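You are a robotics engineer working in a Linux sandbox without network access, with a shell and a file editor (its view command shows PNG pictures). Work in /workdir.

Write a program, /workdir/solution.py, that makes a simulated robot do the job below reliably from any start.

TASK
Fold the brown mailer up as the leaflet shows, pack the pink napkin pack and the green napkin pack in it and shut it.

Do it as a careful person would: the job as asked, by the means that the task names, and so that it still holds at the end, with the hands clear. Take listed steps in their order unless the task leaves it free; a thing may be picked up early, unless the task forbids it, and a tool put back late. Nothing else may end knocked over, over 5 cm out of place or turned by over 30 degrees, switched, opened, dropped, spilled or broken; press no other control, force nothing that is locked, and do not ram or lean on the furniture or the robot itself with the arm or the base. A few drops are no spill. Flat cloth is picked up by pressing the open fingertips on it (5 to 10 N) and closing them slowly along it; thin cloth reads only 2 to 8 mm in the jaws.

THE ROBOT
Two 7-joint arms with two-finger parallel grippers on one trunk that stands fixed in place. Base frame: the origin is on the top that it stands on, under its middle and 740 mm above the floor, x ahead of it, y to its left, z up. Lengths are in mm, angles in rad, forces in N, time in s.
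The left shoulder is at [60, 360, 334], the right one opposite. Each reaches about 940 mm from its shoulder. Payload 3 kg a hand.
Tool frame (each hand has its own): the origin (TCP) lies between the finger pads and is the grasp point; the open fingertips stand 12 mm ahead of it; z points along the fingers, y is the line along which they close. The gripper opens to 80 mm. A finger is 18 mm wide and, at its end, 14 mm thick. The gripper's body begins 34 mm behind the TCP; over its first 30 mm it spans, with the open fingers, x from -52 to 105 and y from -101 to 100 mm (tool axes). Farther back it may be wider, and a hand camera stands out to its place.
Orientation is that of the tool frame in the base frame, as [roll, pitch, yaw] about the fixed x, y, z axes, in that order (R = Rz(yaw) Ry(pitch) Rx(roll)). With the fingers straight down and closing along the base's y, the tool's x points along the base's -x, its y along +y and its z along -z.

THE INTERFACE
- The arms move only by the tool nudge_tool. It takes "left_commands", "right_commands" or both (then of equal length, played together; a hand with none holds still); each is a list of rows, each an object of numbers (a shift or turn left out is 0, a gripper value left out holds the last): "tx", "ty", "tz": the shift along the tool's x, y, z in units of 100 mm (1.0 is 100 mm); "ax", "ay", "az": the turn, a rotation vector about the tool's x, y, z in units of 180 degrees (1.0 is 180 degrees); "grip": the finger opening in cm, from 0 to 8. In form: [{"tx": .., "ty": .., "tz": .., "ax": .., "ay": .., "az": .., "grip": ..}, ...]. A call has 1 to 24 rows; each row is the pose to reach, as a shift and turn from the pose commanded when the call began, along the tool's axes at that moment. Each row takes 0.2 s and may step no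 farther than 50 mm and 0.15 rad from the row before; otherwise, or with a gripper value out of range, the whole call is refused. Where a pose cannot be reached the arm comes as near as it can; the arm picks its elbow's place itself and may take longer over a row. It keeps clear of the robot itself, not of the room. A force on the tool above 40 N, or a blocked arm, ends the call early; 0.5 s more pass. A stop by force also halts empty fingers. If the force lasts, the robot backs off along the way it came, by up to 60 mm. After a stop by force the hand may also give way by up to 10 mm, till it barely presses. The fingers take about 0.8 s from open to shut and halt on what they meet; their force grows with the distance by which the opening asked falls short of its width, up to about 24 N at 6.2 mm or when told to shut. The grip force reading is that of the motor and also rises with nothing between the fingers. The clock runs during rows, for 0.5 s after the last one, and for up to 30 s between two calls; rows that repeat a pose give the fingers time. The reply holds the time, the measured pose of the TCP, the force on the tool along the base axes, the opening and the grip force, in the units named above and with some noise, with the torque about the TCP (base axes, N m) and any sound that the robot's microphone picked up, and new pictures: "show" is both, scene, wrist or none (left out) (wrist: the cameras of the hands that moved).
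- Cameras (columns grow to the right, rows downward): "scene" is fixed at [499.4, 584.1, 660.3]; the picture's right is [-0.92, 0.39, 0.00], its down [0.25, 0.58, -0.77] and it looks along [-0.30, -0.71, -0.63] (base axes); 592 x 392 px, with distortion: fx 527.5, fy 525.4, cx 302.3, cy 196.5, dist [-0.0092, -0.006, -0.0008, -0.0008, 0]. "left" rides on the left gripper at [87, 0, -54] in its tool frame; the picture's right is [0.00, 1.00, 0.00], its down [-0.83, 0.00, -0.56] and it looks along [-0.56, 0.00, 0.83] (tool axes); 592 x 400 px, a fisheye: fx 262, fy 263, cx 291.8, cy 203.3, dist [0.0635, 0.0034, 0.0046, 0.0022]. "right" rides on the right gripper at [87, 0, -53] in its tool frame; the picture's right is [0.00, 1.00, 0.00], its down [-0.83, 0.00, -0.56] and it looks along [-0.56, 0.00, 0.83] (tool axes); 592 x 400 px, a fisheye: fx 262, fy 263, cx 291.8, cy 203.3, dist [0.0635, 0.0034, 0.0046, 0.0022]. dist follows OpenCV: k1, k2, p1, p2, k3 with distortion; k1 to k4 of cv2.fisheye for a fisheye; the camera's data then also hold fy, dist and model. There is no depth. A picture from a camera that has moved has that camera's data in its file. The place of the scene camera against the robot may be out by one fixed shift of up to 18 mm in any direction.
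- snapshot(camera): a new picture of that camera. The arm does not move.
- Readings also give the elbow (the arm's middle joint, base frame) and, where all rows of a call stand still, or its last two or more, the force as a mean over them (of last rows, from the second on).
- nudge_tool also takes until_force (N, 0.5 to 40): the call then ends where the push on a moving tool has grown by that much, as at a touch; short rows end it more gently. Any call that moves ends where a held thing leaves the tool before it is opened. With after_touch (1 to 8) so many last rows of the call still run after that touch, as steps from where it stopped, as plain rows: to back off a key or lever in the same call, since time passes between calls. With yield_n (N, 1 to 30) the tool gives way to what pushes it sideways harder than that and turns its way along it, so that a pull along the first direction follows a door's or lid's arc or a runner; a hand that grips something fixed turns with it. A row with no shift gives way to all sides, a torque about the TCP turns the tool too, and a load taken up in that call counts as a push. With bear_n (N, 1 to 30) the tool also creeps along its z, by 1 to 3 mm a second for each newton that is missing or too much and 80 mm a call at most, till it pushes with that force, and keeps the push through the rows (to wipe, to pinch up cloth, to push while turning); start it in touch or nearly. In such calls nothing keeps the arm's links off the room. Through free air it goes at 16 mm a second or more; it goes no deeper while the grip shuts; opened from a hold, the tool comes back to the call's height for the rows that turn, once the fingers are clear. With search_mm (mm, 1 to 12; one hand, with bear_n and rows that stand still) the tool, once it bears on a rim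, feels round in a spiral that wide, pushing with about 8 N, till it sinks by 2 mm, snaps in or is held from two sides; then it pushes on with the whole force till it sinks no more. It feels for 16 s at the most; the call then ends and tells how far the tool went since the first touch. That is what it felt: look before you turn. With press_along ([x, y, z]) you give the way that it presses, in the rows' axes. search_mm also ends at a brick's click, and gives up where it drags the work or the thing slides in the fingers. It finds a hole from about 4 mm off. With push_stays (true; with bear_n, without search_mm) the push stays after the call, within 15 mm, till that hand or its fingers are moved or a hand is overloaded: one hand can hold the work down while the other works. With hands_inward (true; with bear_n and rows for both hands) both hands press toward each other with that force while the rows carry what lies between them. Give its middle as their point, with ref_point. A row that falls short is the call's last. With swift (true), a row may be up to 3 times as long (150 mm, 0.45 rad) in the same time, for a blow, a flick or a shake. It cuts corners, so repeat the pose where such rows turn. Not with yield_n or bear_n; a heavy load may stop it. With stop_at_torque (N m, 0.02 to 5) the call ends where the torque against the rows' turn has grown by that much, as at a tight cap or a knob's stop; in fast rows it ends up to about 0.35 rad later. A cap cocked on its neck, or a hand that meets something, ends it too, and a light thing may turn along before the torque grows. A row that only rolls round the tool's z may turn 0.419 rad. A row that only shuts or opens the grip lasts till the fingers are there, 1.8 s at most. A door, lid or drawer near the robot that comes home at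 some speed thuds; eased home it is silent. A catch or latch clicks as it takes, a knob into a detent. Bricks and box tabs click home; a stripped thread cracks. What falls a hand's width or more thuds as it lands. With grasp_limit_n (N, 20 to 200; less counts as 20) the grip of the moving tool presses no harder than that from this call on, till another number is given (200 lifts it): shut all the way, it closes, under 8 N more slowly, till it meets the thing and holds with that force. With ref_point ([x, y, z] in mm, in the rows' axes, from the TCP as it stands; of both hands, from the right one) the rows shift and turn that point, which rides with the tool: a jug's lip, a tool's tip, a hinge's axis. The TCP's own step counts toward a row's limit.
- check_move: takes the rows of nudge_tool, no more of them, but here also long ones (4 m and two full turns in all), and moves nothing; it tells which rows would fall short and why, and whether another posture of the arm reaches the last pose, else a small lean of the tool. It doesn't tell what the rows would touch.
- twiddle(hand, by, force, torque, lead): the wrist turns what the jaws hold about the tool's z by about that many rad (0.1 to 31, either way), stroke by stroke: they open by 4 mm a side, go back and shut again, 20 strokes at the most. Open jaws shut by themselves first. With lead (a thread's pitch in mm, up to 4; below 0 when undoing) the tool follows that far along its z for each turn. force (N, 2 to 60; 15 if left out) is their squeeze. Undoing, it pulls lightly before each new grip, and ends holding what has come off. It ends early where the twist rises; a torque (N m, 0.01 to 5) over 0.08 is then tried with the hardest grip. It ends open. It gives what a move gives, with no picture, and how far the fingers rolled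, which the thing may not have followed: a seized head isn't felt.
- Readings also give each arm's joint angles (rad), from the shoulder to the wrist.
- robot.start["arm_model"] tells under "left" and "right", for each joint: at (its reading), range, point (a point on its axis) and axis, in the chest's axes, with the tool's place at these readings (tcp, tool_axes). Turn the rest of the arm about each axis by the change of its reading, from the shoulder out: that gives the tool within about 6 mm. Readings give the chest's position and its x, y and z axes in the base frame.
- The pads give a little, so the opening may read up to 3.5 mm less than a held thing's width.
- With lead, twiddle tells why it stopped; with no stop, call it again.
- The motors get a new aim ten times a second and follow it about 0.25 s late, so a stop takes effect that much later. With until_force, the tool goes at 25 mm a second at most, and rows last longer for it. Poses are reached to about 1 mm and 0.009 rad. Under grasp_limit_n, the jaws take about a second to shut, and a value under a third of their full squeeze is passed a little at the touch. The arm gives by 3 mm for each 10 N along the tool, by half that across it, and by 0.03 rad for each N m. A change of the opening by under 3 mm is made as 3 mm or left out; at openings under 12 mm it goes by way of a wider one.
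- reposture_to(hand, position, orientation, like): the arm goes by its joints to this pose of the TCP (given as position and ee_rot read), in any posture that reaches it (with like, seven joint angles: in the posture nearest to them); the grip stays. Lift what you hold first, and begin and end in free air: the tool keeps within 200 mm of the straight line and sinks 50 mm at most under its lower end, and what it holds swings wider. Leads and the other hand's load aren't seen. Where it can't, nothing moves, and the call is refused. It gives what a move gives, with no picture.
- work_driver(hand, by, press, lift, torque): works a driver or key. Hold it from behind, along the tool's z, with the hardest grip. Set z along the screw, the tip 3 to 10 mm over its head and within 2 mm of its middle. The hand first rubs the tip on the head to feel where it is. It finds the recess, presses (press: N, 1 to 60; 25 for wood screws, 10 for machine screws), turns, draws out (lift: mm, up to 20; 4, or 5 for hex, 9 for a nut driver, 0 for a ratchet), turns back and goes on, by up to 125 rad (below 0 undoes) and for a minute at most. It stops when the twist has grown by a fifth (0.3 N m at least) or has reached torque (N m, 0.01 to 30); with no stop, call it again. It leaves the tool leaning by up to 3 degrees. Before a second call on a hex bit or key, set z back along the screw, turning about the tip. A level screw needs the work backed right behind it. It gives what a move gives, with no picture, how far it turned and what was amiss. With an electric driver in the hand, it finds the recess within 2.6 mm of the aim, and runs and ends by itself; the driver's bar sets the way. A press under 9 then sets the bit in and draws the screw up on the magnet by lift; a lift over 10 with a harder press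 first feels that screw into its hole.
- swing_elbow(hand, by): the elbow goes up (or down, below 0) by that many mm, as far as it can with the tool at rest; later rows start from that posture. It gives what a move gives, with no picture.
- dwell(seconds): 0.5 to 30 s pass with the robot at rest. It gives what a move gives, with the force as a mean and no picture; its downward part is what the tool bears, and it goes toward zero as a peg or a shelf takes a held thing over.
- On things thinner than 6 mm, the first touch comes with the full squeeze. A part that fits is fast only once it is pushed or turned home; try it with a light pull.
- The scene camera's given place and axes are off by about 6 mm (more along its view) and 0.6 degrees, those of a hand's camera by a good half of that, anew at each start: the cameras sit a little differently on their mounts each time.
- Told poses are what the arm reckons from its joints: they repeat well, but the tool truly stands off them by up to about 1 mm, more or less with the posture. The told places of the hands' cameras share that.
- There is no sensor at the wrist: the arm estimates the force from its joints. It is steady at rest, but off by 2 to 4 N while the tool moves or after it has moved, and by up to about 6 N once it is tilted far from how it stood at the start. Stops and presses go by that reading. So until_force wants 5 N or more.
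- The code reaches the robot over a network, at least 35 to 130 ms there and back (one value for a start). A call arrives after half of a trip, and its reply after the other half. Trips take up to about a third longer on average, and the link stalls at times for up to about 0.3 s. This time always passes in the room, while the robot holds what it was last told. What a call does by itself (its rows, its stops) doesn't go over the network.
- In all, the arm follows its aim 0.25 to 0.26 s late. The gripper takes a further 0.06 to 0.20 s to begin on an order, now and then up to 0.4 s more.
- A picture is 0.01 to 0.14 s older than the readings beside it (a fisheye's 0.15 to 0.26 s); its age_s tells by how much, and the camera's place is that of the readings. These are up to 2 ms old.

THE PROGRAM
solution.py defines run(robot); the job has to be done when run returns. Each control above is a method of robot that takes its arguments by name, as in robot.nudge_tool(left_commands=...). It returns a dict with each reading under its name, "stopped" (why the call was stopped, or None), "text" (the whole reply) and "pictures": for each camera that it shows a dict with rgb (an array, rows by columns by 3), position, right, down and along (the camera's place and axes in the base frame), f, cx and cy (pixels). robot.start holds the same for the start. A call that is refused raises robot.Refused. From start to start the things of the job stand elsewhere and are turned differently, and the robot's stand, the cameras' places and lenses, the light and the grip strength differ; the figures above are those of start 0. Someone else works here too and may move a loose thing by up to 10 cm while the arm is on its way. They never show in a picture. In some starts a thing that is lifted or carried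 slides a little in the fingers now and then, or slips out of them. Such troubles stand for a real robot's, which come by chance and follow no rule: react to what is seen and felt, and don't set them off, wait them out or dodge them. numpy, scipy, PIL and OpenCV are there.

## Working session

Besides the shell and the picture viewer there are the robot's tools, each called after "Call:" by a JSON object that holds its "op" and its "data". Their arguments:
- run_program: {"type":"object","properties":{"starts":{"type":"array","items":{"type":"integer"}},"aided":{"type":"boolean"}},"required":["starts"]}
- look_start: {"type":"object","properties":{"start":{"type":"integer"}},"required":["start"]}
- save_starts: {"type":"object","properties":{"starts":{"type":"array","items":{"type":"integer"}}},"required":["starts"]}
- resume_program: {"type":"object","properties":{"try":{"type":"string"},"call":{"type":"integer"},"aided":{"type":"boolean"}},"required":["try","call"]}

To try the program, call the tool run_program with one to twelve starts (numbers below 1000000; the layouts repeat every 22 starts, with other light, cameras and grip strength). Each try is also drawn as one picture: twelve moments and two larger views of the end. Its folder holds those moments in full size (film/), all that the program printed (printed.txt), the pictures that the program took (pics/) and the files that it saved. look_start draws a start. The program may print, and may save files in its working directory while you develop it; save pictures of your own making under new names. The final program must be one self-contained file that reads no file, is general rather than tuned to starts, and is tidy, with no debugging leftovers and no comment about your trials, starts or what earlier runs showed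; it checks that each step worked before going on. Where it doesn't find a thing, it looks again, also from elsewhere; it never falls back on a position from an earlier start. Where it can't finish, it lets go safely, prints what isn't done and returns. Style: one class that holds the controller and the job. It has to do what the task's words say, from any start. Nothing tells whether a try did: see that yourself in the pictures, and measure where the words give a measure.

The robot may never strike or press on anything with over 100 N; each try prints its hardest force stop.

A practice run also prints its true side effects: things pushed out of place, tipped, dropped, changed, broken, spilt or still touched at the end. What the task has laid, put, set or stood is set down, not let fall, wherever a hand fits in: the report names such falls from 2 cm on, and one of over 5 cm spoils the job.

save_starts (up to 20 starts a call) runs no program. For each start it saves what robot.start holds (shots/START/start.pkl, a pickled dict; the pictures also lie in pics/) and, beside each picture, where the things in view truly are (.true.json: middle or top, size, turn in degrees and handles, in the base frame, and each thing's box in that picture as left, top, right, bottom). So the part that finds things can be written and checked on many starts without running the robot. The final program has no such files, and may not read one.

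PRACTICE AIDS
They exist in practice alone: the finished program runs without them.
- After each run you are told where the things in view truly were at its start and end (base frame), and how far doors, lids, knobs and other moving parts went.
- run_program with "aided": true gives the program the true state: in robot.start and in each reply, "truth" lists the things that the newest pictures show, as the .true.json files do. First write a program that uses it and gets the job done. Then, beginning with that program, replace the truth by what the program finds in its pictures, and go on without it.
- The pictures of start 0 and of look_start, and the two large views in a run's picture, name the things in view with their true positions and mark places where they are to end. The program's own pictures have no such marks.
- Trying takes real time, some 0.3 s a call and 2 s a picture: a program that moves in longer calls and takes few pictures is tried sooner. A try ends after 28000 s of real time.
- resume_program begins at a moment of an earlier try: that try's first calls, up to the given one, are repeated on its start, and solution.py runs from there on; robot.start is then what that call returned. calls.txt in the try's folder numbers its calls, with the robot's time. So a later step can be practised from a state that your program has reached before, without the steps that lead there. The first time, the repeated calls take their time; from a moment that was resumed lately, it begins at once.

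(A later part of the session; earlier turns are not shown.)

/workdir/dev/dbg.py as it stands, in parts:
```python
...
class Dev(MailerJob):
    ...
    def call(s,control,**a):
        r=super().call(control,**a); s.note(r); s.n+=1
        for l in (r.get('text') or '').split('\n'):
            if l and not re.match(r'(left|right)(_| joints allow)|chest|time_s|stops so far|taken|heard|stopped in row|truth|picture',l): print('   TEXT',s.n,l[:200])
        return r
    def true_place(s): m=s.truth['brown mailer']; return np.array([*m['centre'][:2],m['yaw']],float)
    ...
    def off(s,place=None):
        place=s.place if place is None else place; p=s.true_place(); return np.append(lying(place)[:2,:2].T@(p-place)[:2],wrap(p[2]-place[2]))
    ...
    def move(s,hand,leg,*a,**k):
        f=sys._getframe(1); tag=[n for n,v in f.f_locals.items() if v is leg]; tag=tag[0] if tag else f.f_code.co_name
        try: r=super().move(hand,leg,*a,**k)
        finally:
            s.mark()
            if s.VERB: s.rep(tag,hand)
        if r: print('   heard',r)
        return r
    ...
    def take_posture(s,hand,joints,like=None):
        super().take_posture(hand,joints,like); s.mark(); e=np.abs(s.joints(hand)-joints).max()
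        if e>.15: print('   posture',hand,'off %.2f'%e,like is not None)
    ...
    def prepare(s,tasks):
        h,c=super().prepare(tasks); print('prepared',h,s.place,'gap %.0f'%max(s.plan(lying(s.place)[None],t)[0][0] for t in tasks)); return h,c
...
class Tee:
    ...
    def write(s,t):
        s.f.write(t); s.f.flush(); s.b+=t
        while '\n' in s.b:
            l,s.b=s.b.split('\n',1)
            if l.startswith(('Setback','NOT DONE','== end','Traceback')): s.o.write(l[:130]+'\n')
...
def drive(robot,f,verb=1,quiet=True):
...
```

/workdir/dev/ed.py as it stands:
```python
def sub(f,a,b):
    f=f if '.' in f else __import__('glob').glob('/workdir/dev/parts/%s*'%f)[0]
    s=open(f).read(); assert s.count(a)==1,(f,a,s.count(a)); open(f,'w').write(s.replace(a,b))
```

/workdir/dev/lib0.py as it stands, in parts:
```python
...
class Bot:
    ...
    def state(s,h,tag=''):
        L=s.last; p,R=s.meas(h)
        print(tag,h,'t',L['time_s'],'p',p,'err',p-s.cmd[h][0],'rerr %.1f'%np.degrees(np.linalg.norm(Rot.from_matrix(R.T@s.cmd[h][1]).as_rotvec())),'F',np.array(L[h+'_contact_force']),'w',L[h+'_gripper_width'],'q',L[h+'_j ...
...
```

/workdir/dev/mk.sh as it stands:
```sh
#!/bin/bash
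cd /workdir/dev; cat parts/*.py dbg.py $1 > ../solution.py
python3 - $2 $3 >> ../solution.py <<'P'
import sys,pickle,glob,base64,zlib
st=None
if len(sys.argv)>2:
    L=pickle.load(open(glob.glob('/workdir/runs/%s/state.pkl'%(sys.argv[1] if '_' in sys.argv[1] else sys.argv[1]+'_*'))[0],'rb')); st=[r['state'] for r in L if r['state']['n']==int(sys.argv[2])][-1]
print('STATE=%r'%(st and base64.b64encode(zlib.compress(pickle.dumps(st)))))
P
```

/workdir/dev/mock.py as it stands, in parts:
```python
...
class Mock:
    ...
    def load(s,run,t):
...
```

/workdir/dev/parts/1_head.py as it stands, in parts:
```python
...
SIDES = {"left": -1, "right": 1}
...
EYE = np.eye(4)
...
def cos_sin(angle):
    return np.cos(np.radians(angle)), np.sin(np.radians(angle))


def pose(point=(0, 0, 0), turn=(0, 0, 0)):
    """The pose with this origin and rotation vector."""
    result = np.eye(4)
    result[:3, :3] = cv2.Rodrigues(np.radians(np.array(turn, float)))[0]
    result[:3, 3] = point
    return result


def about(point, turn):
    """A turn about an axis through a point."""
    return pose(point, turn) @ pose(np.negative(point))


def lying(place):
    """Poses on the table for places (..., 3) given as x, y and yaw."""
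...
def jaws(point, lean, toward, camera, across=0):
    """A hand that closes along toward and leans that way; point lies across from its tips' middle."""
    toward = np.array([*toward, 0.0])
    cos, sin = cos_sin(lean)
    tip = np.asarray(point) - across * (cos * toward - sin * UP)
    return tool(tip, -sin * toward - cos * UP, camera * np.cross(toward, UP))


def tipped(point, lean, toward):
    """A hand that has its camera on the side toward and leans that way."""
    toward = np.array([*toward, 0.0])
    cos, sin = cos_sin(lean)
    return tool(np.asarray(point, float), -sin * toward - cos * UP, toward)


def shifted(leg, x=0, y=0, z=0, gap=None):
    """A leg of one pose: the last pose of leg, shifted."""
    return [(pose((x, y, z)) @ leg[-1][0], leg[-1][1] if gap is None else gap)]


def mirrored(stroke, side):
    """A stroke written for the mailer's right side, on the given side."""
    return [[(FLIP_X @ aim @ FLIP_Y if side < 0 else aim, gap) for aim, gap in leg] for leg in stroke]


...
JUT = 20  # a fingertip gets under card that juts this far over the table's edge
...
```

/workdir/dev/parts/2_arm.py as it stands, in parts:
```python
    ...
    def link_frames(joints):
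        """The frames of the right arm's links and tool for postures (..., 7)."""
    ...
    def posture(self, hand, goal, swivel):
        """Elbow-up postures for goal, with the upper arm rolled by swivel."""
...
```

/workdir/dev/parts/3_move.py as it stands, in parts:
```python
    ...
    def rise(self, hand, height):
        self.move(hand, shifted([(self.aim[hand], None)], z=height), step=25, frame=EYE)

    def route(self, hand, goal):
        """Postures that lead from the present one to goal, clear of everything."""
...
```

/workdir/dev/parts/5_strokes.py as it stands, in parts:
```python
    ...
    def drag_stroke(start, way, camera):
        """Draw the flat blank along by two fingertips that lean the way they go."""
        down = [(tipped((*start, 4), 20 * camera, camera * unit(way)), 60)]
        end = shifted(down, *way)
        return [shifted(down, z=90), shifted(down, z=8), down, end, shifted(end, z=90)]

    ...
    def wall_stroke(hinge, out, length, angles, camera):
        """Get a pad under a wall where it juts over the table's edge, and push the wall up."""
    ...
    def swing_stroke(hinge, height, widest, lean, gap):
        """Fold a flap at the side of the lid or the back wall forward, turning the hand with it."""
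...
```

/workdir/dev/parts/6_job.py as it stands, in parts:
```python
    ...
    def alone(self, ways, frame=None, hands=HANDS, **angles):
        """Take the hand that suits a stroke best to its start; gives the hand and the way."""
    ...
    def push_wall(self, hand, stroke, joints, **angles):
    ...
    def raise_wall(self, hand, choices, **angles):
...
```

View /workdir/v/a.png

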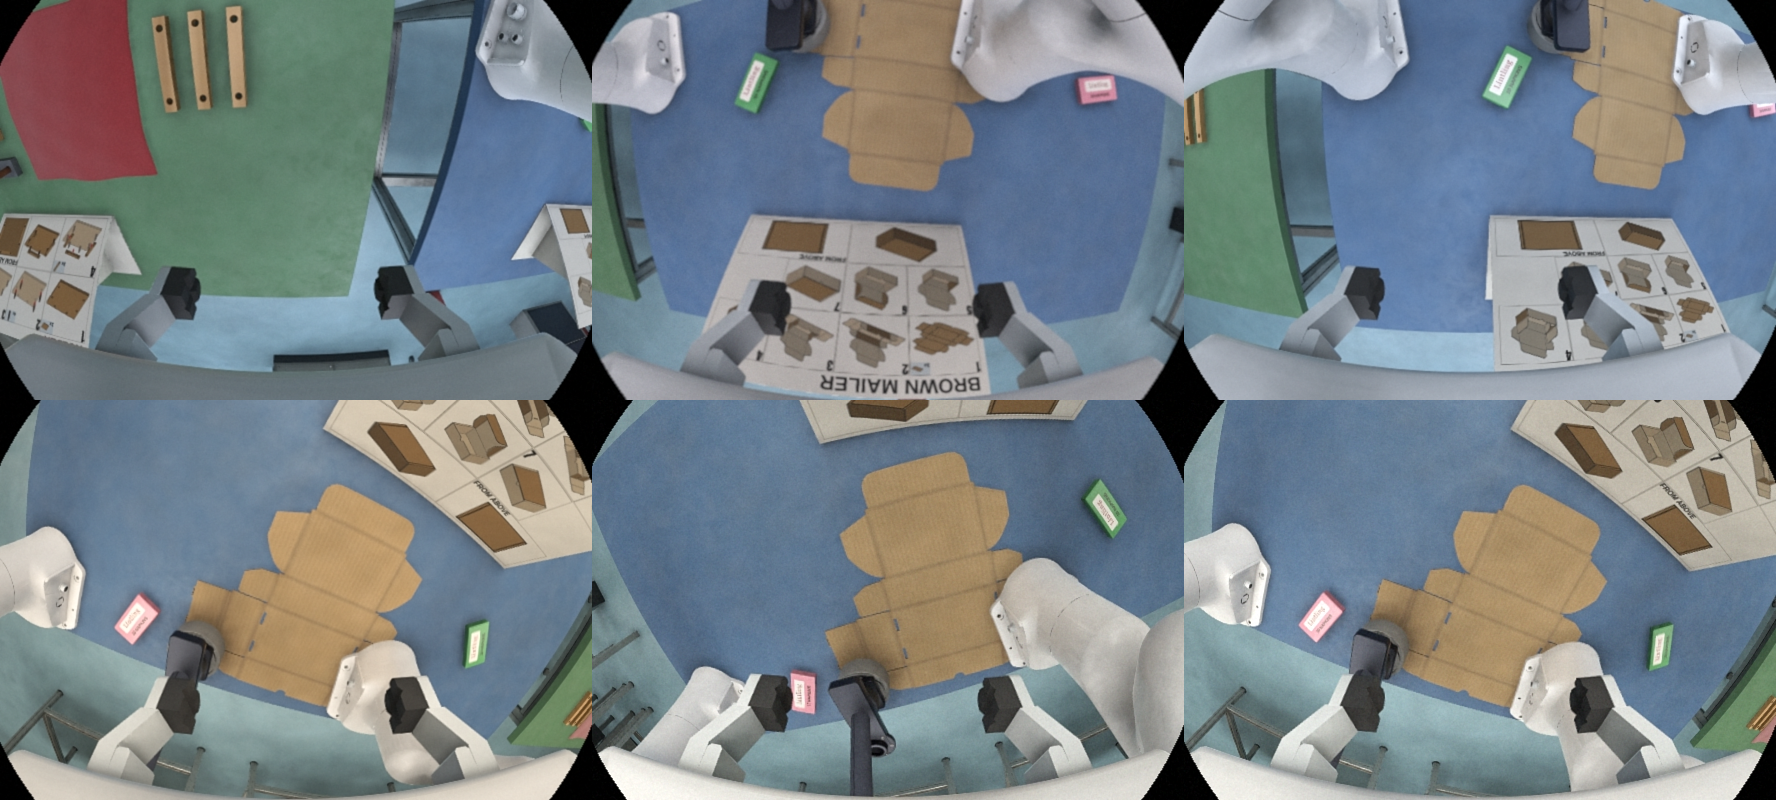

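```bash
cd /workdir/runs; for r in 005 006 007 009; do echo "=== $r"; tail -32 ${r}_start18/solution.py | cut -c1-200; cut -c1-170 ${r}_start18/printed.txt | head -24; done 2>/dev/null | head -170
```

```text
=== 005
        return [(a[0]+(b[0]-a[0])*k/n,a[1]@rotv(w*k/n),grip) for k in range(1,n+1)]
    def go(s,h,p,R=None,step=40,grip=None,**kw):
        R=s.cmd[h][1] if R is None else R
        return s.play({h:s.line(s.cmd[h],(np.array(p,float),R),step,grip=grip)},**kw)
    def state(s,h,tag=''):
        L=s.last; p,R=s.meas(h)
        print(tag,h,'t',L['time_s'],'p',p,'err',p-s.cmd[h][0],'rerr %.1f'%np.degrees(np.linalg.norm(Rot.from_matrix(R.T@s.cmd[h][1]).as_rotvec())),'F',L[h+'_contact_force'],'w',L[h+'_gripper_width'],'
def camframe(along,xhint):
    # tool frame whose camera looks along `along`
    C=frame(along,xhint)
    return C@rotv([0,np.radians(34.1),0])
def run(robot):
    b=Bot(robot)
    def look(h,c,along,xh):
        R=camframe(along,xh); p=np.array(c,float)-R@[87,0,-54]
        b.go(h,p,R); rep=b.go(h,p,R,show='wrist'); b.state(h); return rep
    b.go('right',[450,-450,315])
    look('left',[290,-32,330],[0,0,-1],[-1,-0.5,0])
    look('left',[290,80,200],[0,0,-1],[-1,-0.5,0])
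    look('left',[290,-140,200],[0,0,-1],[-1,-0.5,0])
    look('left',[200,0,230],[-0.35,0,-1],[-1,-0.9,0])
    look('left',[400,150,330],[0,0,-1],[-1,-0.9,0])
    b.go('left',[500,200,300],frame([0,0,-1],[-1,0,0]))
    b.go('right',[500,-150,250],frame([0,0,-1],[-1,0,0]))
    look('left',[500,150,280],[0,-1,0],[0,0,-1])
    look('left',[500,60,280],[0,-1,0],[0,0,-1])
    b.go('right',[500,-150,250],frame([0,0,-1],[0,1,0]))
    look('left',[500,60,280],[0,-1,0],[0,0,-1])
    b.go('right',[500,-150,250],frame([0,0,-1],[0,-1,0]),grip=0) if False else None
    b.go('right',[500,-150,250],frame([0,0,-1],[-1,0,0]),grip=0)
    b.go('right',[500,-100,250],frame([0,0,-1],[0,-1,0]),grip=0)
    look('left',[500,40,280],[0,-1,0],[0,0,-1])
 left t 4.8 p [327.5 -13.3 236.2] err [ 0.1  0.  -0.3] rerr 0.3 F [-0.3, 0.1, -0.7] w 80.1 q [0.476, -0.005, 0.284, 2.353, 0.63, 1.112, 0.841]
 left t 7.3 p [327.6  98.6 106.4] err [ 0.2 -0.1 -0.1] rerr 0.3 F [-0.3, 1.2, -0.9] w 80.1 q [0.387, 0.133, 0.208, 2.587, 0.66, 0.86, 0.508]
 left t 10.0 p [ 327.6 -121.3  106.5] err [ 0.2  0.  -0. ] rerr 0.3 F [1.1, 1.3, -0.4] w 80.1 q [0.613, 0.468, 0.328, 2.114, 0.623, 0.812, 0.887]
 left t 12.9 p [198.   29.3 131.5] err [ 0.4  0.5 -0.3] rerr 0.3 F [-0.8, 0.6, -1.0] w 80.1 q [0.459, 0.038, 0.398, 2.707, 1.094, 0.981, 0.785]
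 left t 17.4 p [431.1 177.2 236.6] err [ 0.1 -0.7  0.1] rerr 0.3 F [0.9, -0.5, -1.4] w 80.1 q [0.154, -0.073, 0.105, 2.417, 0.534, 1.206, 0.696]
 left t 26.5 p [500.4  56.8 321.9] err [0.4 0.3 0.1] rerr 0.1 F [-0.7, 1.7, -2.0] w 80.1 q [0.677, -0.113, -0.265, 2.386, 1.272, 0.887, -2.046]
 left t 28.6 p [499.9 -34.1 322. ] err [-0.1 -0.6  0.2] rerr 0.1 F [0.0, 2.2, -3.2] w 80.1 q [0.756, 0.009, -0.162, 2.253, 1.377, 0.775, -1.993]
 left t 33.5 p [499.9 -34.1 322.1] err [-0.1 -0.6  0.3] rerr 0.1 F [0.0, 2.2, -3.3] w 80.1 q [0.756, 0.009, -0.162, 2.253, 1.375, 0.775, -1.993]
STOP stopped in row 8 (left hand): the force on the tool passed its limit at 48 N (the readings are from after the stop) (hand on the other arm); the commanded pose is no
 left t 40.7 p [480.3 -62.3 323.6] err [-19.7  -8.8   1.8] rerr 2.9 F [-4.7, 7.0, -0.1] w 80.1 q [0.778, 0.023, -0.127, 2.236, 1.375, 0.782, -1.969]
=== 006
    def rep(s,tag,h=None):
        m=s.truth['brown mailer']; T=[t for t in s.last.get('truth',[]) if 'now' in t]
        ab=lambda n:''.join(w[0] for w in n.split()[2:])+('d' if n.endswith(' lid') else '')
        print(tag,'t%.0f'%s.last['time_s'],'M',s.MR.T@(np.array(m['centre'])-s.Mo),m['yaw'],m['tilt'],' '.join('%s=%.0f'%(ab(t['name']),t['now']) for t in sorted(T,key=lambda t:t['name']) if abs(t['no
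              *([ '|',h[0],s.tip(h),'F',s.MR.T@s.last[h+'_contact_force']] if h else []))
        for l in s.last['text'].split('\n'):
            if 'sound' in l or 'heard' in l: print('   ',l)
def run(robot):
    b=Bot(robot); b.setM(); P=b.P
    L,R='left','right'
    b.play({L:b.line(b.cmd[L],P([195,0,120],(-.4,0,-1),(-1,0,0)),grip=0),R:b.line(b.cmd[R],P([-30,-135,100]),grip=0)},show='both')
    b.state(L); b.state(R)
    b.to(L,P([195,0,15],(-.4,0,-1),(-1,0,0)))
    b.to(L,P([195,0,2],(-.4,0,-1),(-1,0,0)),step=3); b.rep('hold',L)
    b.to(R,P([-30,-135,8]));
    for z in (2,1,0,-1,-2):
        b.to(R,P([-30,-135,z])); b.rep('down',R)
    b.to(R,P([-30,-135,0]),show='both')
    for y in (-129,-127,-126,-125,-124):
        b.to(R,P([-30,y,0])); b.rep('in',R)
    def arc(t,r=56.5,under=0):
        t=np.radians(t); return P([-30,-59-r*np.cos(t)-8.8,r*np.sin(t)-under])
    for t in (5,10,15,20,30):
        b.to(R,arc(t),step=3); b.rep('arc %d'%t,R)
    b.to(R,arc(30),show='both')
    b.to(R,P([-30,-140,30])); b.rep('rel',R)
    b.take(robot.dwell(seconds=3)); b.rep('rel',R)
    b.to(R,P([-30,-140,5])); b.to(R,P([-30,-140,0]));
    b.to(R,P([-30,-124,0]),step=4); b.rep('in',R)
    for t in (10,20,30,40,50,60):
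        b.to(R,arc(t,under=t/10),step=3); b.rep('arc %d'%t,R)
    b.to(R,P([-30,-140,40]),show='both'); b.rep('rel',R)
 left t 3.5 p [287.1 167.1 131.3] err [0.2 0.1 0.2] rerr 0.2 F [0.2, 0.6, -1.1] w 0.0 q [0.225, -0.346, 0.576, 3.033, 1.321, 0.48, 1.077]
 right t 3.5 p [405.9 -71.1 112.3] err [0.3 0.2 0.3] rerr 0.2 F [-0.3, -0.4, -0.8] w 0.0 q [0.293, 0.161, 0.38, 2.562, -0.138, 0.436, 0.866]
hold t6 M [0. 0. 2.] 86.0 0  | l [195.4  -0.5   6.5] F [-0.1  0.8 18.4]
down t8 M [0. 0. 2.] 86.0 0  | r [ -29.5 -134.7    2.6] F [0.  0.8 0.2]
down t9 M [0. 0. 2.] 86.0 0  | r [ -29.7 -134.7    1.5] F [0.7 0.8 0.2]
down t10 M [0. 0. 2.] 86.0 0  | r [ -29.6 -134.8    1. ] F [-1.4  3.5  5. ]
down t11 M [0. 0. 2.] 86.0 0  | r [ -29.7 -134.9    0.8] F [-0.2  2.1  2.9]
down t12 M [0. 0. 2.] 86.0 0  | r [ -29.7 -134.8    0.8] F [-0.8  3.1  5.7]
in t14 M [0. 0. 2.] 86.0 0  | r [ -30.2 -130.     1. ] F [-2.4 -3.6  3.4]
in t14 M [0. 0. 2.] 86.0 0  | r [ -30.1 -127.7    0.8] F [-0.7 -2.1  1.6]
in t15 M [0. 0. 2.] 86.0 0  | r [ -30.  -127.4    0.8] F [-0.8 -2.4  2.2]
in t16 M [0. 0. 2.] 86.0 0  | r [ -30.1 -126.7    0.8] F [-1.3 -5.2  1. ]
in t17 M [-0.1  1.   2. ] 86.0 0  | r [ -30.2 -126.1    0.9] F [-1.9 -6.3  1.8]
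arc 5 t18 M [-0.2  3.   4. ] 85.0 1 fw=1 | r [ -30.  -123.7    4.4] F [ 0.5 -2.4 -2.5]
arc 10 t19 M [-0.2  3.   2. ] 85.0 0 fw=1 | r [ -29.3 -123.6   10.1] F [ 0.6  0.1 -1.1]
arc 15 t20 M [-0.2  3.   2. ] 85.0 0 fw=1 | r [ -29.8 -122.1   14.9] F [ 0.9  1.5 -4. ]
arc 20 t21 M [-0.2  3.   2. ] 85.0 0 fw=1 | r [ -29.4 -121.1   19.5] F [ 0.1  0.2 -3.1]
arc 30 t23 M [-0.2  3.   2. ] 85.0 0 fw=1 | r [ -29.8 -116.9   28.8] F [-0.5 -1.1 -1.5]
rel t24 M [-0.2  3.   2. ] 85.0 0 fw=1 | r [ -30.3 -140.    30.1] F [ 0.1  3.1 -1.2]
rel t28 M [-0.2  3.   2. ] 85.0 0 fw=1 | r [ -30.1 -139.8   30.4] F [-1.6  3.1 -0.4]
STOP stopped in row 1 (right hand): the force on the tool passed its limit at 40 N (the readings are from after the stop); the commanded pose is now the measured one
in t31 M [-0.2  3.   2. ] 85.0 0 fw=1 | r [ -30.3 -124.7    0.7] F [-1.2 -3.2  2.4]
arc 10 t32 M [-0.3  4.   2. ] 85.0 0 fw=1 | r [ -30.5 -122.9    8.9] F [ 1.7 -0.4 -2.6]
arc 20 t34 M [-0.3  4.   2. ] 85.0 0 fw=1 | r [ -30.4 -120.8   17.1] F [-2.1 -0.2 -1.7]
=== 007
            if 'sound' in l or 'heard' in l: print('   ',l)
def run(robot):
    b=Bot(robot); b.setM(); P=b.P
    L,R='left','right'
    RX=(0,-1,0)
    b.to(R,P([-30,-200,150],x=RX,g=0)); b.state(R)
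    b.to(L,P([30,15,100]),show='both'); b.state(L)
    b.to(L,P([30,15,12]),step=20)
    b.to(L,P([30,15,-3]),step=3); b.rep('hold',L); b.state(L)
    b.to(R,P([-30,-135,10],x=RX),step=20);
    b.to(R,P([-30,-135,0],x=RX),step=2); b.state(R)
    for y in (-129,-127,-126,-125,-124):
        b.to(R,P([-30,y,0],x=RX)); b.rep('in',R)
    def arc(t,r=56,under=0,lean=0):
        t=np.radians(t); l=np.radians(lean)
        z=np.array([0,np.sin(l),-np.cos(l)]); n=np.array([0,np.cos(l),np.sin(l)])
        return P(np.array([-30,-59-r*np.cos(t),r*np.sin(t)])-8.8*n+z*under,z,RX)
    for t in (5,10,15,20,25,30,35,40):
        b.to(R,arc(t),step=2); b.rep('arc %d'%t,R)
    b.to(R,arc(40),show='both')
    b.to(R,P([-30,-140,40],x=RX),step=10); b.rep('rel',R)
    b.take(robot.dwell(seconds=3)); b.rep('rel',R)
    b.to(R,P([-30,-135,10],x=RX),step=10); b.to(R,P([-30,-135,1],x=RX),step=3)
    b.to(R,P([-30,-124,1],x=RX),step=3); b.rep('in',R)
    for t in (20,30,40,50,60):
        b.to(R,arc(t,under=t/5,lean=t/3),step=4); b.rep('arc %d'%t,R)
    b.to(R,arc(20,r=70,under=5,lean=20),step=10); b.rep('rel',R)
    for top in (75,90,100,110):
        b.path(R,[arc(t,r=56,under=15,lean=30) for t in range(40,top+1,5)]); b.rep('arc %d'%top,R)
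        b.path(R,[arc(t,r=58,under=15,lean=30) for t in range(top,35,-10)]); b.rep('rel',R)
    b.to(R,arc(40,r=58,under=15,lean=30),show='both')
    b.take(robot.dwell(seconds=10)); b.rep('rel',R)
 right t 5.4 p [469.9 -76.2 162.1] err [-0.5 -0.3  0.1] rerr 0.1 F [-1.6, -0.9, -2.0] w 0.0 q [0.351, 0.136, 0.251, 2.4, -0.059, 0.613, -2.426]
STOP stopped in row 5 (left hand): the force on the tool passed its limit at 50 N (the readings are from after the stop) (hand on the other arm); the commanded pose is no
 left t 6.9 p [495.1  89.2 237.3] err [0. 0. 0.] rerr 0.0 F [1.4, 0.3, -0.1] w 80.1 q [0.38, 0.014, 0.162, 2.323, 0.08, 0.789, 0.564]
STOP stopped in row 4 (left hand): the force on the tool passed its limit at 50 N (the readings are from after the stop) (hand on the other arm); the commanded pose is no
STOP stopped in row 21 (right hand): the force on the tool passed its limit at 40 N (the readings are from after the stop) (hand on the other arm); the commanded pose is 
hold t13 M [0. 0. 2.] 86.0 0  | l [ 115.9 -165.7  178.8] F [ 1.2 -1.1 -0.4]
 left t 13.2 p [446.5  74.4 190.6] err [0. 0. 0.] rerr 0.0 F [1.2, 1.1, -0.4] w 80.1 q [0.408, -0.005, 0.208, 2.517, 0.321, 0.546, 0.501]
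STOP stopped in row 8 (right hand): the force on the tool passed its limit at 40 N (the readings are from after the stop); the commanded pose is now the measured one
STOP stopped in row 11 (right hand): the force on the tool passed its limit at 40 N (the readings are from after the stop); the commanded pose is now the measured one
 right t 18.4 p [405.8 -71.7  12.9] err [0. 0. 0.] rerr 0.0 F [-0.1, -1.4, -0.6] w 0.0 q [0.412, 0.466, 0.199, 2.492, -0.44, 0.209, -2.054]
in t19 M [0. 0. 2.] 86.0 0  | r [ -30.2 -129.5    1.1] F [-2.  -4.1  1.7]
in t20 M [0. 0. 2.] 86.0 0  | r [ -30.  -127.9    1. ] F [ 0.2 -1.4 -1.8]
in t21 M [0. 0. 2.] 86.0 0  | r [ -29.7 -127.3    1. ] F [-0.5 -1.7  1.3]
in t22 M [-0.1  1.   2. ] 86.0 0  | r [ -29.5 -125.5    1.1] F [-1.7 -3.1  2.3]
in t23 M [-0.1  2.   2. ] 86.0 0  | r [ -29.7 -124.7    1. ] F [-1.8 -3.9  3.6]
arc 5 t24 M [-0.3  4.   2. ] 86.0 0  | r [ -30.4 -123.1    4.2] F [ 1.3  0.7 -1.8]
arc 10 t25 M [-0.3  4.   2. ] 86.0 0  | r [ -30.1 -123.     9.4] F [-0.7  2.  -2.5]
arc 15 t26 M [-0.3  4.   2. ] 86.0 0  | r [ -30.4 -122.3   14.7] F [-2.3  0.  -0.7]
arc 20 t28 M [-0.3  4.   2. ] 86.0 0  | r [ -29.7 -120.2   18.8] F [ 0.   0.8 -2.3]
arc 25 t29 M [-0.3  4.   2. ] 86.0 0  | r [ -29.7 -118.5   23.6] F [-1.1  0.  -2.6]
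arc 30 t30 M [-0.3  4.   2. ] 86.0 0  | r [ -29.7 -116.7   28. ] F [-1.   0.3 -3.2]
arc 35 t31 M [-0.3  4.   2. ] 86.0 0  | r [ -30.1 -113.6   32.3] F [0.6 0.5 0.4]
arc 40 t33 M [-0.3  4.   2. ] 86.0 0  | r [ -30.1 -111.    35.9] F [ 1.2 -0.5 -1.5]
rel t35 M [-0.3  4.   2. ] 86.0 0  | r [ -29.8 -139.9   40.2] F [ 1.3  0.1 -1. ]
=== 009
    L,R='left','right'
    RX=(0,-1,0)
    LZ=(0,0,-1)
    b.to(L,P([60,15,150]))
    b.to(L,P([65,25,100],LZ),show='both'); b.state(L)
    b.to(L,P([65,25,12],LZ),step=20)
    b.to(L,P([65,25,4],LZ),step=1);b.to(L,P([65,25,-3],LZ),step=1); b.rep('hold',L); b.state(L)
    b.to(R,P([-80,-200,150],x=RX,g=0)); b.state(R)
    X=-80
    b.to(R,P([X,-135,10],x=RX),step=20);
    b.to(R,P([X,-135,1.7],x=RX),step=1); b.state(R)
    for y in (-129,-127,-126,-125):
```

```bash
cd /workdir/dev; sed -n 40,50p ../runs/041_start0/calls.txt | cut -c1-120; cat > x9.py <<'P'
def go(j):
    def trial(tag,h,f):
        j.place=j.true_place(); p=j.place.copy()
        try: f()
        except Setback as e: print('  setback',e)
        j.rise(h,30); print(tag,'moved',j.off(p)); j.place=j.true_place()
    h,_=j.alone([j.drag_stroke(np.array([0,60.]),np.array([0,-60.]),c) for c in (1,-1)])
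    Mi=np.linalg.inv(lying(j.place)); cam=np.round((Mi@j.aim[h])[1,0]); print(h,cam)
    def press(way,lean,force,step,turn=0,start=(0,60)):
        def f():
            down=[(tipped((*start,4),lean*cam*np.sign(way[1] or 1),(0,cam)),80)]
            j.move(h,shifted(down,z=40)+shifted(down,z=3),step=10)
            j.move(h,down*10,bear_n=force) if 0 else None
            z=-1-force*.3+abs(lean)/8
            j.move(h,shifted(down,z=z),step=1.5)
            end=[(pose((*way,0))@about((*start,0),(0,0,turn))@shifted(down,z=z)[0][0],80)]
            j.move(h,end,step=step,turn=step/2.5)
        trial('press %s lean%d F%d step%d turn%d'%(way,lean,force,step,turn),h,f)
    press((0,-60),0,10,5); press((0,60),0,20,5); press((0,-60),20,20,5); press((0,60),20,10,15); press((0,-60),20,10,1.5)
    press((0,60),-20,12,5)
    press((0,0),0,15,5,30); press((0,0),20,15,5,-30)
    def shove(x,y,dy,z):
        def f():
            down=[(tipped((x,y-np.sign(dy)*20,z),0,(0,cam)),80)]
            j.move(h,shifted(down,z=30),step=30); j.move(h,shifted(down,z=4),step=10); j.move(h,down,step=1)
            j.move(h,shifted(down,y=dy+np.sign(dy)*11),step=8)
        trial('shove %s'%[x,y,dy,z],h,f)
    shove(0,-117,60,1.2); shove(0,283,-60,1.2); shove(30,-117,30,0); shove(0,283,-40,2)
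def run(robot): drive(robot,go,verb=1,quiet=False)
P
python3 - <<'P'
import pickle
L=pickle.load(open('/workdir/runs/041_start0/state.pkl','rb')); print([r['state']['n'] for r in L][30:50])
P
./mk.sh x9.py 041_start0 44
```

```text
40 68.7 s nudge_tool
41 70.2 s nudge_tool
42 72.7 s nudge_tool
43 74.3 s nudge_tool
44 75.4 s dwell
45 75.5 s snapshot
46 79.3 s reposture_to
47 80.4 s dwell
48 80.5 s snapshot
49 82.5 s nudge_tool
50 84.3 s nudge_tool
[29, 29, 30, 31, 32, 33, 34, 35, 36, 37, 38, 39, 40, 41, 42, 43, 44, 45, 45, 46]
```

Call:
{"op": "resume_program", "data": {"try": "041_start0", "call": 44, "aided": true}}

```text
start 0: the program ran to its end; ended at 83 s after 3 calls; force stops 0; side effects: none; picture: runs/043_start0/film.png
truly, at the start (base frame, mm): brown mailer middle [261.0, -123.0, 2.0], turned 129.0 degrees; pink napkin pack middle [261.0, -488.0, 8.0], turned -128.0 degrees; brown mailer inside top [258.0, -126.0, 3.0], turned 129.0 degrees; green napkin pack middle [152.0, 217.0, 8.0], turned -92.0 degrees; brown mailer left front ear middle [405.0, -163.0, 2.0], turned to -0.0 degrees (shut 90.0, open 0.0); brown mailer front wall middle [330.0, -68.0, 2.0], turned to 0.0 degrees (shut 90.0, open 0.0); brown mailer left wall top middle [362.0, -249.0, 2.0], turned to 0.0 degrees (shut 90.0, open 0.0); brown mailer left outer wall middle [342.0, -223.0, 2.0], turned to -0.0 degrees (shut 90.0, open 0.0); brown mailer left inner wall middle [382.0, -274.0, 2.0], turned to 0.0 degrees (shut 90.0, open 0.0); brown mailer right front ear middle [253.0, 26.0, 2.0], turned to -0.0 degrees (shut 90.0, open 0.0)
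truly, at the end (base frame, mm): brown mailer middle [261.0, -123.0, 2.0], turned 129.0 degrees; pink napkin pack middle [261.0, -488.0, 8.0], turned -128.0 degrees; brown mailer inside top [258.0, -126.0, 3.0], turned 129.0 degrees; green napkin pack middle [318.0, -601.0, 8.0], turned 180.0 degrees; brown mailer back wall middle [192.0, -179.0, 2.0], turned to -0.0 degrees (shut 90.0, open 0.0); brown mailer lid middle [125.0, -233.0, 2.0], turned to -0.0 degrees (shut 90.0, open 0.0); brown mailer right back ear middle [118.0, -84.0, 2.0], turned to 0.0 degrees (shut 90.0, open 0.0); brown mailer left back ear middle [269.0, -272.0, 2.0], turned to 0.0 degrees (shut 90.0, open 0.0); brown mailer right outer wall middle [181.0, -24.0, 2.0], turned to -0.0 degrees (shut 90.0, open 0.0); brown mailer left outer wall middle [342.0, -223.0, 2.0], turned to -0.0 degrees (shut 90.0, open 0.0); brown mailer front wall middle [330.0, -68.0, 2.0], turned to 0.0 degrees (shut 90.0, open 0.0); brown mailer right lid wing middle [56.0, -149.0, 2.0], turned to 0.0 degrees (shut 90.0, open 0.0); brown mailer left lid wing middle [192.0, -319.0, 2.0], turned to 0.0 degrees (shut 90.0, open 0.0); brown mailer right wall top middle [161.0, 2.0, 2.0], turned to 0.0 degrees (shut 90.0, open 0.0); brown mailer left wall top middle [362.0, -249.0, 2.0], turned to 0.0 degrees (shut 90.0, open 0.0); brown mailer right front ear middle [253.0, 26.0, 2.0], turned to -0.0 degrees (shut 90.0, open 0.0)
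truly, parts that move: brown mailer left front ear turns from 90 (shut) to 0 (open) degrees: -0 at the start, -0 to -0 on the way, -0 at the end; brown mailer front wall turns from 90 (shut) to 0 (open) degrees: 0 at the start, 0 to 0 on the way, 0 at the end; brown mailer left wall top turns from 90 (shut) to 0 (open) degrees: 0 at the start, 0 to 0 on the way, 0 at the end; brown mailer left outer wall turns from 90 (shut) to 0 (open) degrees: -0 at the start, -0 to -0 on the way, -0 at the end; brown mailer left inner wall turns from 90 (shut) to 0 (open) degrees: 0 at the start, 0 to 0 on the way, 0 at the end; brown mailer right front ear turns from 90 (shut) to 0 (open) degrees: -0 at the start, -0 to -0 on the way, -0 at the end; brown mailer right inner wall turns from 90 (shut) to 0 (open) degrees: 0 at the start, 0 to 0 on the way, 0 at the end; brown mailer right wall top turns from 90 (shut) to 0 (open) degrees: 0 at the start, 0 to 0 on the way, 0 at the end
state at 44 [0, 0]
right -1.0
   TEXT 46 right hand out of reach, approached as far as the arm can: row 5 (row 5: joint 4, 7 at its end (1 is at the shoulder); short by 5.0 mm and 0.035 rad)
46 f M+0+0+0  |r F0,1,1 w80.0
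  setback the right hand fell short of its aim
   TEXT 47 right hand out of reach, approached as far as the arm can: row 1 (row 1: joint 4, 7 at its end (1 is at the shoulder); short by 8.0 mm and 0.0 rad)
47 rise M+0+0+0  |r F1,-0,1 w80.0
NOT DONE the right hand fell short of its aim
== end: call 47 t83 cpu1
```

```bash
cd /workdir/dev; sed -i "s/for c in (1,-1)\])$/for c in (1,-1)],hands=['left'])/; s/verb=1,quiet=False/verb=0,quiet=False/" x9.py; sed -i "s/    press((0,-60),0,10,5); press((0,60),0,20,5)/    press((0,-60),0,10,5); press((0,60),0,20,5)/; s/j.rise(h,30); print(tag,/F=j.reading[h+'_contact_force']; j.rise(h,30); print(tag,F,/" x9.py; ./mk.sh x9.py 041_start0 44
```

```text
(no output)
```

Call:
{"op": "resume_program", "data": {"try": "041_start0", "call": 44, "aided": true}}

```text
start 0: the program ran to its end; ended at 139 s after 33 calls; force stops 3, the hardest at 40 N; side effects: none; picture: runs/044_start0/film.png
truly, at the start (base frame, mm): brown mailer middle [261.0, -123.0, 2.0], turned 129.0 degrees; pink napkin pack middle [261.0, -488.0, 8.0], turned -128.0 degrees; brown mailer inside top [258.0, -126.0, 3.0], turned 129.0 degrees; green napkin pack middle [152.0, 217.0, 8.0], turned -92.0 degrees; brown mailer left front ear middle [405.0, -163.0, 2.0], turned to -0.0 degrees (shut 90.0, open 0.0); brown mailer front wall middle [330.0, -68.0, 2.0], turned to 0.0 degrees (shut 90.0, open 0.0); brown mailer left wall top middle [362.0, -249.0, 2.0], turned to 0.0 degrees (shut 90.0, open 0.0); brown mailer left outer wall middle [342.0, -223.0, 2.0], turned to -0.0 degrees (shut 90.0, open 0.0); brown mailer left inner wall middle [382.0, -274.0, 2.0], turned to 0.0 degrees (shut 90.0, open 0.0); brown mailer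 right front ear middle [253.0, 26.0, 2.0], turned to -0.0 degrees (shut 90.0, open 0.0)
truly, at the end (base frame, mm): brown mailer middle [244.0, -144.0, 2.0], turned 134.0 degrees; pink napkin pack middle [261.0, -488.0, 8.0], turned -128.0 degrees; brown mailer inside top [242.0, -147.0, 3.0], turned 134.0 degrees; green napkin pack middle [318.0, -601.0, 8.0], turned 180.0 degrees; brown mailer back wall middle [181.0, -206.0, 2.0], turned to 0.0 degrees (shut 90.0, open 0.0); brown mailer lid middle [118.0, -267.0, 2.0], turned to 0.0 degrees (shut 90.0, open 0.0); brown mailer right back ear middle [98.0, -118.0, 2.0], turned to 0.3 degrees (shut 90.0, open 0.0); brown mailer left back ear middle [266.0, -292.0, 2.0], turned to 0.3 degrees (shut 90.0, open 0.0); brown mailer right outer wall middle [155.0, -53.0, 2.0], turned to 0.0 degrees (shut 90.0, open 0.0); brown mailer left outer wall middle [334.0, -236.0, 2.0], turned to 0.0 degrees (shut 90.0, open 0.0); brown mailer front wall middle [308.0, -83.0, 2.0], turned to 0.0 degrees (shut 90.0, open 0.0); brown mailer right lid wing middle [42.0, -189.0, 2.0], turned to 0.2 degrees (shut 90.0, open 0.0); brown mailer left lid wing middle [193.0, -345.0, 2.0], turned to 0.2 degrees (shut 90.0, open 0.0); brown mailer right wall top middle [133.0, -29.0, 2.0], turned to -0.0 degrees (shut 90.0, open 0.0); brown mailer left wall top middle [356.0, -260.0, 2.0], turned to -0.0 degrees (shut 90.0, open 0.0); brown mailer right front ear middle [223.0, 3.0, 2.0], turned to 0.0 degrees (shut 90.0, open 0.0)
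truly, parts that move: brown mailer left front ear turns from 90 (shut) to 0 (open) degrees: -0 at the start, -0 to -0 on the way, 0 at the end; brown mailer front wall turns from 90 (shut) to 0 (open) degrees: 0 at the start, 0 to 0 on the way, 0 at the end; brown mailer left wall top turns from 90 (shut) to 0 (open) degrees: 0 at the start, 0 to 0 on the way, -0 at the end; brown mailer left outer wall turns from 90 (shut) to 0 (open) degrees: -0 at the start, -0 to -0 on the way, 0 at the end; brown mailer left inner wall turns from 90 (shut) to 0 (open) degrees: 0 at the start, 0 to 0 on the way, 0 at the end; brown mailer right front ear turns from 90 (shut) to 0 (open) degrees: -0 at the start, -0 to -0 on the way, 0 at the end; brown mailer left lid wing turns from 90 (shut) to 0 (open) degrees: 0 at the start, 0 to 0.2 on the way, 0.2 at the end; brown mailer left back ear turns from 90 (shut) to 0 (open) degrees: 0 at the start, 0 to 0.3 on the way, 0.3 at the end
state at 44 [0, 0]
left -1.0
press (0, -60) lean0 F10 step5 turn0 [-2.4, 0.8, 9.7] moved [ -3.8 -31.7   0. ]
  setback the left hand was stopped in row 3 (left hand): the force on the tool passed its limit at 40 N (the readings are from after the stop); the commanded pose is now the measured one
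press (0, 60) lean0 F20 step5 turn0 [-0.6, -1.0, -0.2] moved [-1.6  1.3  0. ]
  setback the left hand was stopped in row 7 (left hand): the force on the tool passed its limit at 40 N (the readings are from after the stop); the commanded pose is now the measured one
press (0, -60) lean20 F20 step5 turn0 [-2.4, 0.0, -1.6] moved [ -1.7 -18.    0. ]
press (0, 60) lean20 F10 step15 turn0 [2.1, 3.9, 14.5] moved [-0.6 53.3  0. ]
  setback the left hand was stopped in row 4 (left hand): the force on the tool passed its limit at 40 N (the readings are from after the stop); the commanded pose is now the measured one
press (0, -60) lean20 F10 step1 turn0 [-0.2, 0.2, -0.7] moved [ -0.3 -30.6   0. ]
press (0, 60) lean-20 F12 step5 turn0 [5.0, 0.5, 7.3] moved [-2.4 49.5  0. ]
press (0, 0) lean0 F15 step5 turn30 [1.0, 1.9, 10.8] moved [4.7 2.6 5. ]
   TEXT 76 left hand out of reach, approached as far as the arm can: row 4 (row 4: the arm would meet the other arm; short by 5.0 mm and 0.157 rad)
  setback the left hand fell short of its aim
   TEXT 77 left hand out of reach, approached as far as the arm can: row 1 (row 1: the arm would meet the other arm; short by 15.0 mm and 0.0 rad)
NOT DONE the left hand fell short of its aim
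== end: call 77 t139 cpu1
```

```bash
cd /workdir/dev; python3 - <<'P'
s=open('x9.py').read()
a=s.index("    press((0,-60),0,10,5)"); b=s.index("    def shove")
s=s[:a]+s[b:]
s=s.replace("shove(0,-117,60,1.2); shove(0,283,-60,1.2); shove(30,-117,30,0); shove(0,283,-40,2)","shove(0,-117,60,1.2); shove(190,55,-60,1.2); shove(30,-117,30,0.3); shove(190,55,-40,2); shove(60,-117,60,1.5)")
s=s.replace("np.array([0,60.])","np.array([60,0.])").replace("(0,cam)),80)]\n            j.move(h,shifted(down,z=30)","(0,cam)),80 if x<100 else 20)]\n            j.move(h,shifted(down,z=30)")
open('x9.py','w').write(s)
P
./mk.sh x9.py 041_start0 44
```

```text
(no output)
```

Call:
{"op": "resume_program", "data": {"try": "041_start0", "call": 44, "aided": true}}

```text
start 0: the program ran to its end; ended at 112 s after 21 calls; force stops 0; side effects: none; picture: runs/045_start0/film.png
truly, at the start (base frame, mm): brown mailer middle [261.0, -123.0, 2.0], turned 129.0 degrees; pink napkin pack middle [261.0, -488.0, 8.0], turned -128.0 degrees; brown mailer inside top [258.0, -126.0, 3.0], turned 129.0 degrees; green napkin pack middle [152.0, 217.0, 8.0], turned -92.0 degrees; brown mailer left front ear middle [405.0, -163.0, 2.0], turned to -0.0 degrees (shut 90.0, open 0.0); brown mailer front wall middle [330.0, -68.0, 2.0], turned to 0.0 degrees (shut 90.0, open 0.0); brown mailer left wall top middle [362.0, -249.0, 2.0], turned to 0.0 degrees (shut 90.0, open 0.0); brown mailer left outer wall middle [342.0, -223.0, 2.0], turned to -0.0 degrees (shut 90.0, open 0.0); brown mailer left inner wall middle [382.0, -274.0, 2.0], turned to 0.0 degrees (shut 90.0, open 0.0); brown mailer right front ear middle [253.0, 26.0, 2.0], turned to -0.0 degrees (shut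 90.0, open 0.0)
truly, at the end (base frame, mm): brown mailer middle [145.0, -221.0, 2.0], turned 131.0 degrees; pink napkin pack middle [261.0, -488.0, 8.0], turned -128.0 degrees; brown mailer inside top [142.0, -223.0, 3.0], turned 131.0 degrees; green napkin pack middle [318.0, -601.0, 8.0], turned 180.0 degrees; brown mailer front wall middle [212.0, -163.0, 2.0], turned to -0.1 degrees (shut 90.0, open 0.0); brown mailer right front ear middle [132.0, -72.0, 2.0], turned to 0.0 degrees (shut 90.0, open 0.0); brown mailer right outer wall middle [61.0, -124.0, 2.0], turned to 0.0 degrees (shut 90.0, open 0.0); brown mailer right wall top middle [40.0, -99.0, 2.0], turned to 0.0 degrees (shut 90.0, open 0.0); brown mailer left front ear middle [290.0, -255.0, 2.0], turned to 0.0 degrees (shut 90.0, open 0.0); brown mailer right inner wall middle [19.0, -75.0, 2.0], turned to 0.0 degrees (shut 90.0, open 0.0); brown mailer back wall middle [78.0, -279.0, 2.0], turned to 0.0 degrees (shut 90.0, open 0.0); brown mailer right back ear middle [0.0, -186.0, 2.0], turned to 0.0 degrees (shut 90.0, open 0.0); brown mailer left outer wall middle [229.0, -318.0, 2.0], turned to 0.0 degrees (shut 90.0, open 0.0); brown mailer left wall top middle [250.0, -343.0, 2.0], turned to 0.0 degrees (shut 90.0, open 0.0); brown mailer left back ear middle [158.0, -369.0, 2.0], turned to 0.0 degrees (shut 90.0, open 0.0); brown mailer left inner wall middle [271.0, -367.0, 2.0], turned to -0.0 degrees (shut 90.0, open 0.0)
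truly, parts that move: brown mailer left front ear turns from 90 (shut) to 0 (open) degrees: -0 at the start, -0 to -0 on the way, 0 at the end; brown mailer front wall turns from 90 (shut) to 0 (open) degrees: 0 at the start, -0.1 to 0 on the way, -0.1 at the end; brown mailer left wall top turns from 90 (shut) to 0 (open) degrees: 0 at the start, 0 to 0 on the way, 0 at the end; brown mailer left outer wall turns from 90 (shut) to 0 (open) degrees: -0 at the start, -0 to -0 on the way, 0 at the end; brown mailer left inner wall turns from 90 (shut) to 0 (open) degrees: 0 at the start, 0 to 0 on the way, -0 at the end; brown mailer right front ear turns from 90 (shut) to 0 (open) degrees: -0 at the start, -0 to -0 on the way, 0 at the end; brown mailer left lid wing turns from 90 (shut) to 0 (open) degrees: 0 at the start, 0 to 0 on the way, 0 at the end; brown mailer left back ear turns from 90 (shut) to 0 (open) degrees: 0 at the start, 0 to 0 on the way, 0 at the end
state at 44 [0, 0]
left -1.0
shove [0, -117, 60, 1.2] [2.4, -0.3, 0.6] moved [-0.7 61.1  0. ]
   TEXT 52 left hand out of reach, approached as far as the arm can: row 8 (row 8: the arm would meet the robot's body; short by 19.0 mm and 0.0 rad)
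  setback the left hand fell short of its aim
shove [190, 55, -60, 1.2] [-0.4, -1.5, -1.0] moved [0. 0. 0.]
shove [30, -117, 30, 0.3] [1.1, 1.6, 0.7] moved [-1.1 30.5  0. ]
   TEXT 59 left hand out of reach, approached as far as the arm can: row 6 (row 6: the arm would meet the robot's body; short by 15.0 mm and 0.0 rad)
  setback the left hand fell short of its aim
shove [190, 55, -40, 2] [1.4, 0.3, -0.4] moved [0. 0. 0.]
shove [60, -117, 60, 1.5] [-0.6, 2.0, -0.8] moved [-1.4 60.3  2. ]
== end: call 65 t112 cpu1
```

```bash
cd /workdir/dev; cp -r parts old/parts_045; python3 - <<'P'
from ed import sub
sub('3','''        reply = self.call("reposture_to", hand=hand, position=aim[:3, 3].tolist(),
                          orientation=Rotation.from_matrix(aim[:3, :3]).as_euler("xyz").tolist(),
                          like=(joints if like is None else like).tolist())
''','''        try:
            reply = self.call("reposture_to", hand=hand, position=aim[:3, 3].tolist(),
                              orientation=Rotation.from_matrix(aim[:3, :3]).as_euler("xyz").tolist(),
                              like=(joints if like is None else like).tolist())
        except self.robot.Refused:
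            self.move(hand, [(aim, None)], frame=EYE)
            return
''')
sub('3','''        """Go through free air to a posture."""
        if np.abs(goal - self.joints(hand)).max() < 0.03:
            return
        for joints in self.route(hand, goal):
            self.take_posture(hand, joints)
''','''        """Go through free air to a posture, by hops so short that the tool's way is nearly straight."""
        if np.abs(goal - self.joints(hand)).max() < 0.03:
            return
        nodes = self.route(hand, goal)
        for start, end in zip(nodes, nodes[1:]):
            way = self.link_frames(np.linspace(start, end, 7))[:, 8, :3, 3]
            bow = np.linalg.norm(way - np.linspace(way[0], way[-1], 7), axis=1).max()
            for joints in np.linspace(start, end, int(np.sqrt(bow / 35)) + 2)[1:]:
                self.take_posture(hand, joints)
''')
sub('3','return nodes[way[1:]]','return nodes[way]')
sub('5','''    @staticmethod
    def press_stroke(''','''    @staticmethod
    def overfold_stroke(camera):
        """Push the lid over and press the back wall on, against its ears, so that it rests upright."""
        def behind(angle, radius, lean=26):
            cos, sin = cos_sin(angle)
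            return jaws((0, 59 + radius * cos + 1.5 * sin, 1.5 + radius * sin - 1.5 * cos), lean, (0, 1), camera, -14), 0

        arc = [behind(angle, 205) for angle in range(56, 137, 10)] + [behind(134, 48, 18)]
        press = [behind(angle, 48, 18) for angle in range(137, 159, 3)]
        return [shifted(arc[:1], z=60), arc[:1], arc + press, press[::-3] + arc[::-1] + shifted(arc[:1], z=60)]

    @staticmethod
    def press_stroke(''')
sub('6','''        ((above, near, down), joints), work = choices
''','''        ((above, near, down), joints), *works = choices
''')
sub('6','''        self.push_wall(hand, *work, **angles)
''','''        for work in works:
            self.push_wall(hand, *work, **angles)
''')
sub('6','''        pushes = [self.wall_stroke((-45, 59), (0, 1), 225, (-10, 146), camera) for camera in (1, -1)]
        self.raise_wall(*self.prepare([
            (hand, [[mirrored(push, side) for push in pushes]], [mirrored(self.press_stroke(-195, 0, (-1, 0)), side)],
             [(-45 * side, 275, -JUT), (-195 * side, -47, 3), (-195 * side, 47, 3)]) for hand, side in SIDES.items()]), **{"back wall": 78, "lid": 7})
''','''        strokes = [[self.wall_stroke((-45, 59), (0, 1), 225, (-10, 140), camera) for camera in (1, -1)],
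                   [self.overfold_stroke(camera) for camera in (1, -1)]]
        tasks = [(hand, [[mirrored(way, side) for way in ways] for ways in strokes],
                  [mirrored(self.press_stroke(-195, 0, (-1, 0)), side)],
                  [(-45 * side, 275, -JUT), (-195 * side, -47, 3), (-195 * side, 47, 3), (0, 59, 5)])
                 for hand, side in SIDES.items()]
        self.raise_wall(*self.prepare(tasks), **{"back wall": 84, "lid": 5, "left back ear": -20, "right back ear": -20})
''')
sub('5','''        start, back = [behind(-25)], [behind(angle) for angle in (125, 105, 85, 62)]
        return [shifted(start, x=25, z=45), start, [behind(angle) for angle in np.linspace(0, widest, 11)],''','''        start, back = [behind(angles[0])], [behind(angle) for angle in (125, 105, 85, 62)]
        return [shifted(start, x=25, z=45), start, [behind(angle) for angle in np.linspace(*angles, 13)],''')
sub('5','def swing_stroke(hinge, height, widest, lean, gap)','def swing_stroke(hinge, height, angles, lean, gap)')
sub('6','self.swing_stroke(94.8, 28, 150, 27, gap)','self.swing_stroke(94.8, 28, (-42, 150), 27, gap)')
sub('6','self.swing_stroke(86, 112, 156, 10, gap)','self.swing_stroke(86, 112, (-25, 156), 10, gap)')
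P
grep -n "==\|haul\|prepared" ../runs/041_start0/printed.txt | cut -c1-140; grep -n -A14 "raising the back" ../runs/041_start0/printed.txt | tail -3;  sed -n '/raising the back/,/rolling/p' ../runs/041_start0/printed.txt | tail -12 | cut -c1-140
```

```text
5:== laying the pink pack aside: call 29 t45 cpu4
6:== laying the green pack aside: call 29 t45 cpu4
20:== raising the front wall: call 45 t75 cpu5
50:== raising the back wall: call 95 t185 cpu7
51:haul left [ 290.8 -125.1  128.1] [ 290.4 -122.6   19.1] [ 290. -120.  -90.]
56:104 haul M+6-4+142  |l F-0,-1,1 w2.8
61:prepared right [ 289.7 -117.   -89.7] gap 33
71:== rolling the side walls: call 130 t280 cpu13
72:haul left [ 288.8 -116.6  -89.9] [301.9 -98.3 -67.4] [315. -80. -45.]
77:137 haul M-36+26+45 bw=70 |l F-3,1,-0 w2.8
81:prepared right [315.6 -80.3 -45.2] gap 14
109:prepared right [316. -81. -45.] gap 13
123:haul left [293.1 -30.2 -29.2] [304.1 -35.1 -37.1] [315. -40. -45.]
128:214 haul M+26+2-16 bw=69 |l F1,2,0 w2.8
132:prepared right [316.5 -39.9 -44.6] gap 12
159:haul left [305.8 -27.6 -44.4] [310.4 -33.8 -44.7] [315. -40. -45.]
164:269 haul M+17-2-1  |l F-1,0,-0 w2.8
168:prepared right [316. -41. -45.] gap 13
194:== end: call 315 t820 cpu57
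62-   posture left off 0.20 False
63-  114 glance [ 0.9  1.1 -0.1] 0.013 0.011 true [ 0.3 -1.  -0.3]
64-115 raise_wall M+1+0-0  |l F-1,-0,-0 w79.7
110 find[0.0] [ 289.7 -117.   -89.7] err [ 1.   0.3 -0.3]  
prepared right [ 289.7 -117.   -89.7] gap 33
   posture left off 0.20 False
  114 glance [ 0.9  1.1 -0.1] 0.013 0.011 true [ 0.3 -1.  -0.3]
115 raise_wall M+1+0-0  |l F-1,-0,-0 w79.7
116 down M+1+0-0  |l F-5,-3,22 w79.8 e7
118 push_wall M+1+0-0 bw=-2 ld=-4 low=-2 |r F-3,2,2 w54.1
122 push M+1-1-0 bw=135 ld=14 t=3 low=-0 |r F-1,1,1 w54.1
124 away M+1-1-0 bw=76 ld=6 |r F-1,-0,2 w54.0
125 above M+1-1-0  |l F-1,1,0 w79.7
130 find[0.0] [ 288.8 -116.6  -89.9] err [ 1.4  0.2 -0.1]  
== rolling the side walls: call 130 t280 cpu13
```

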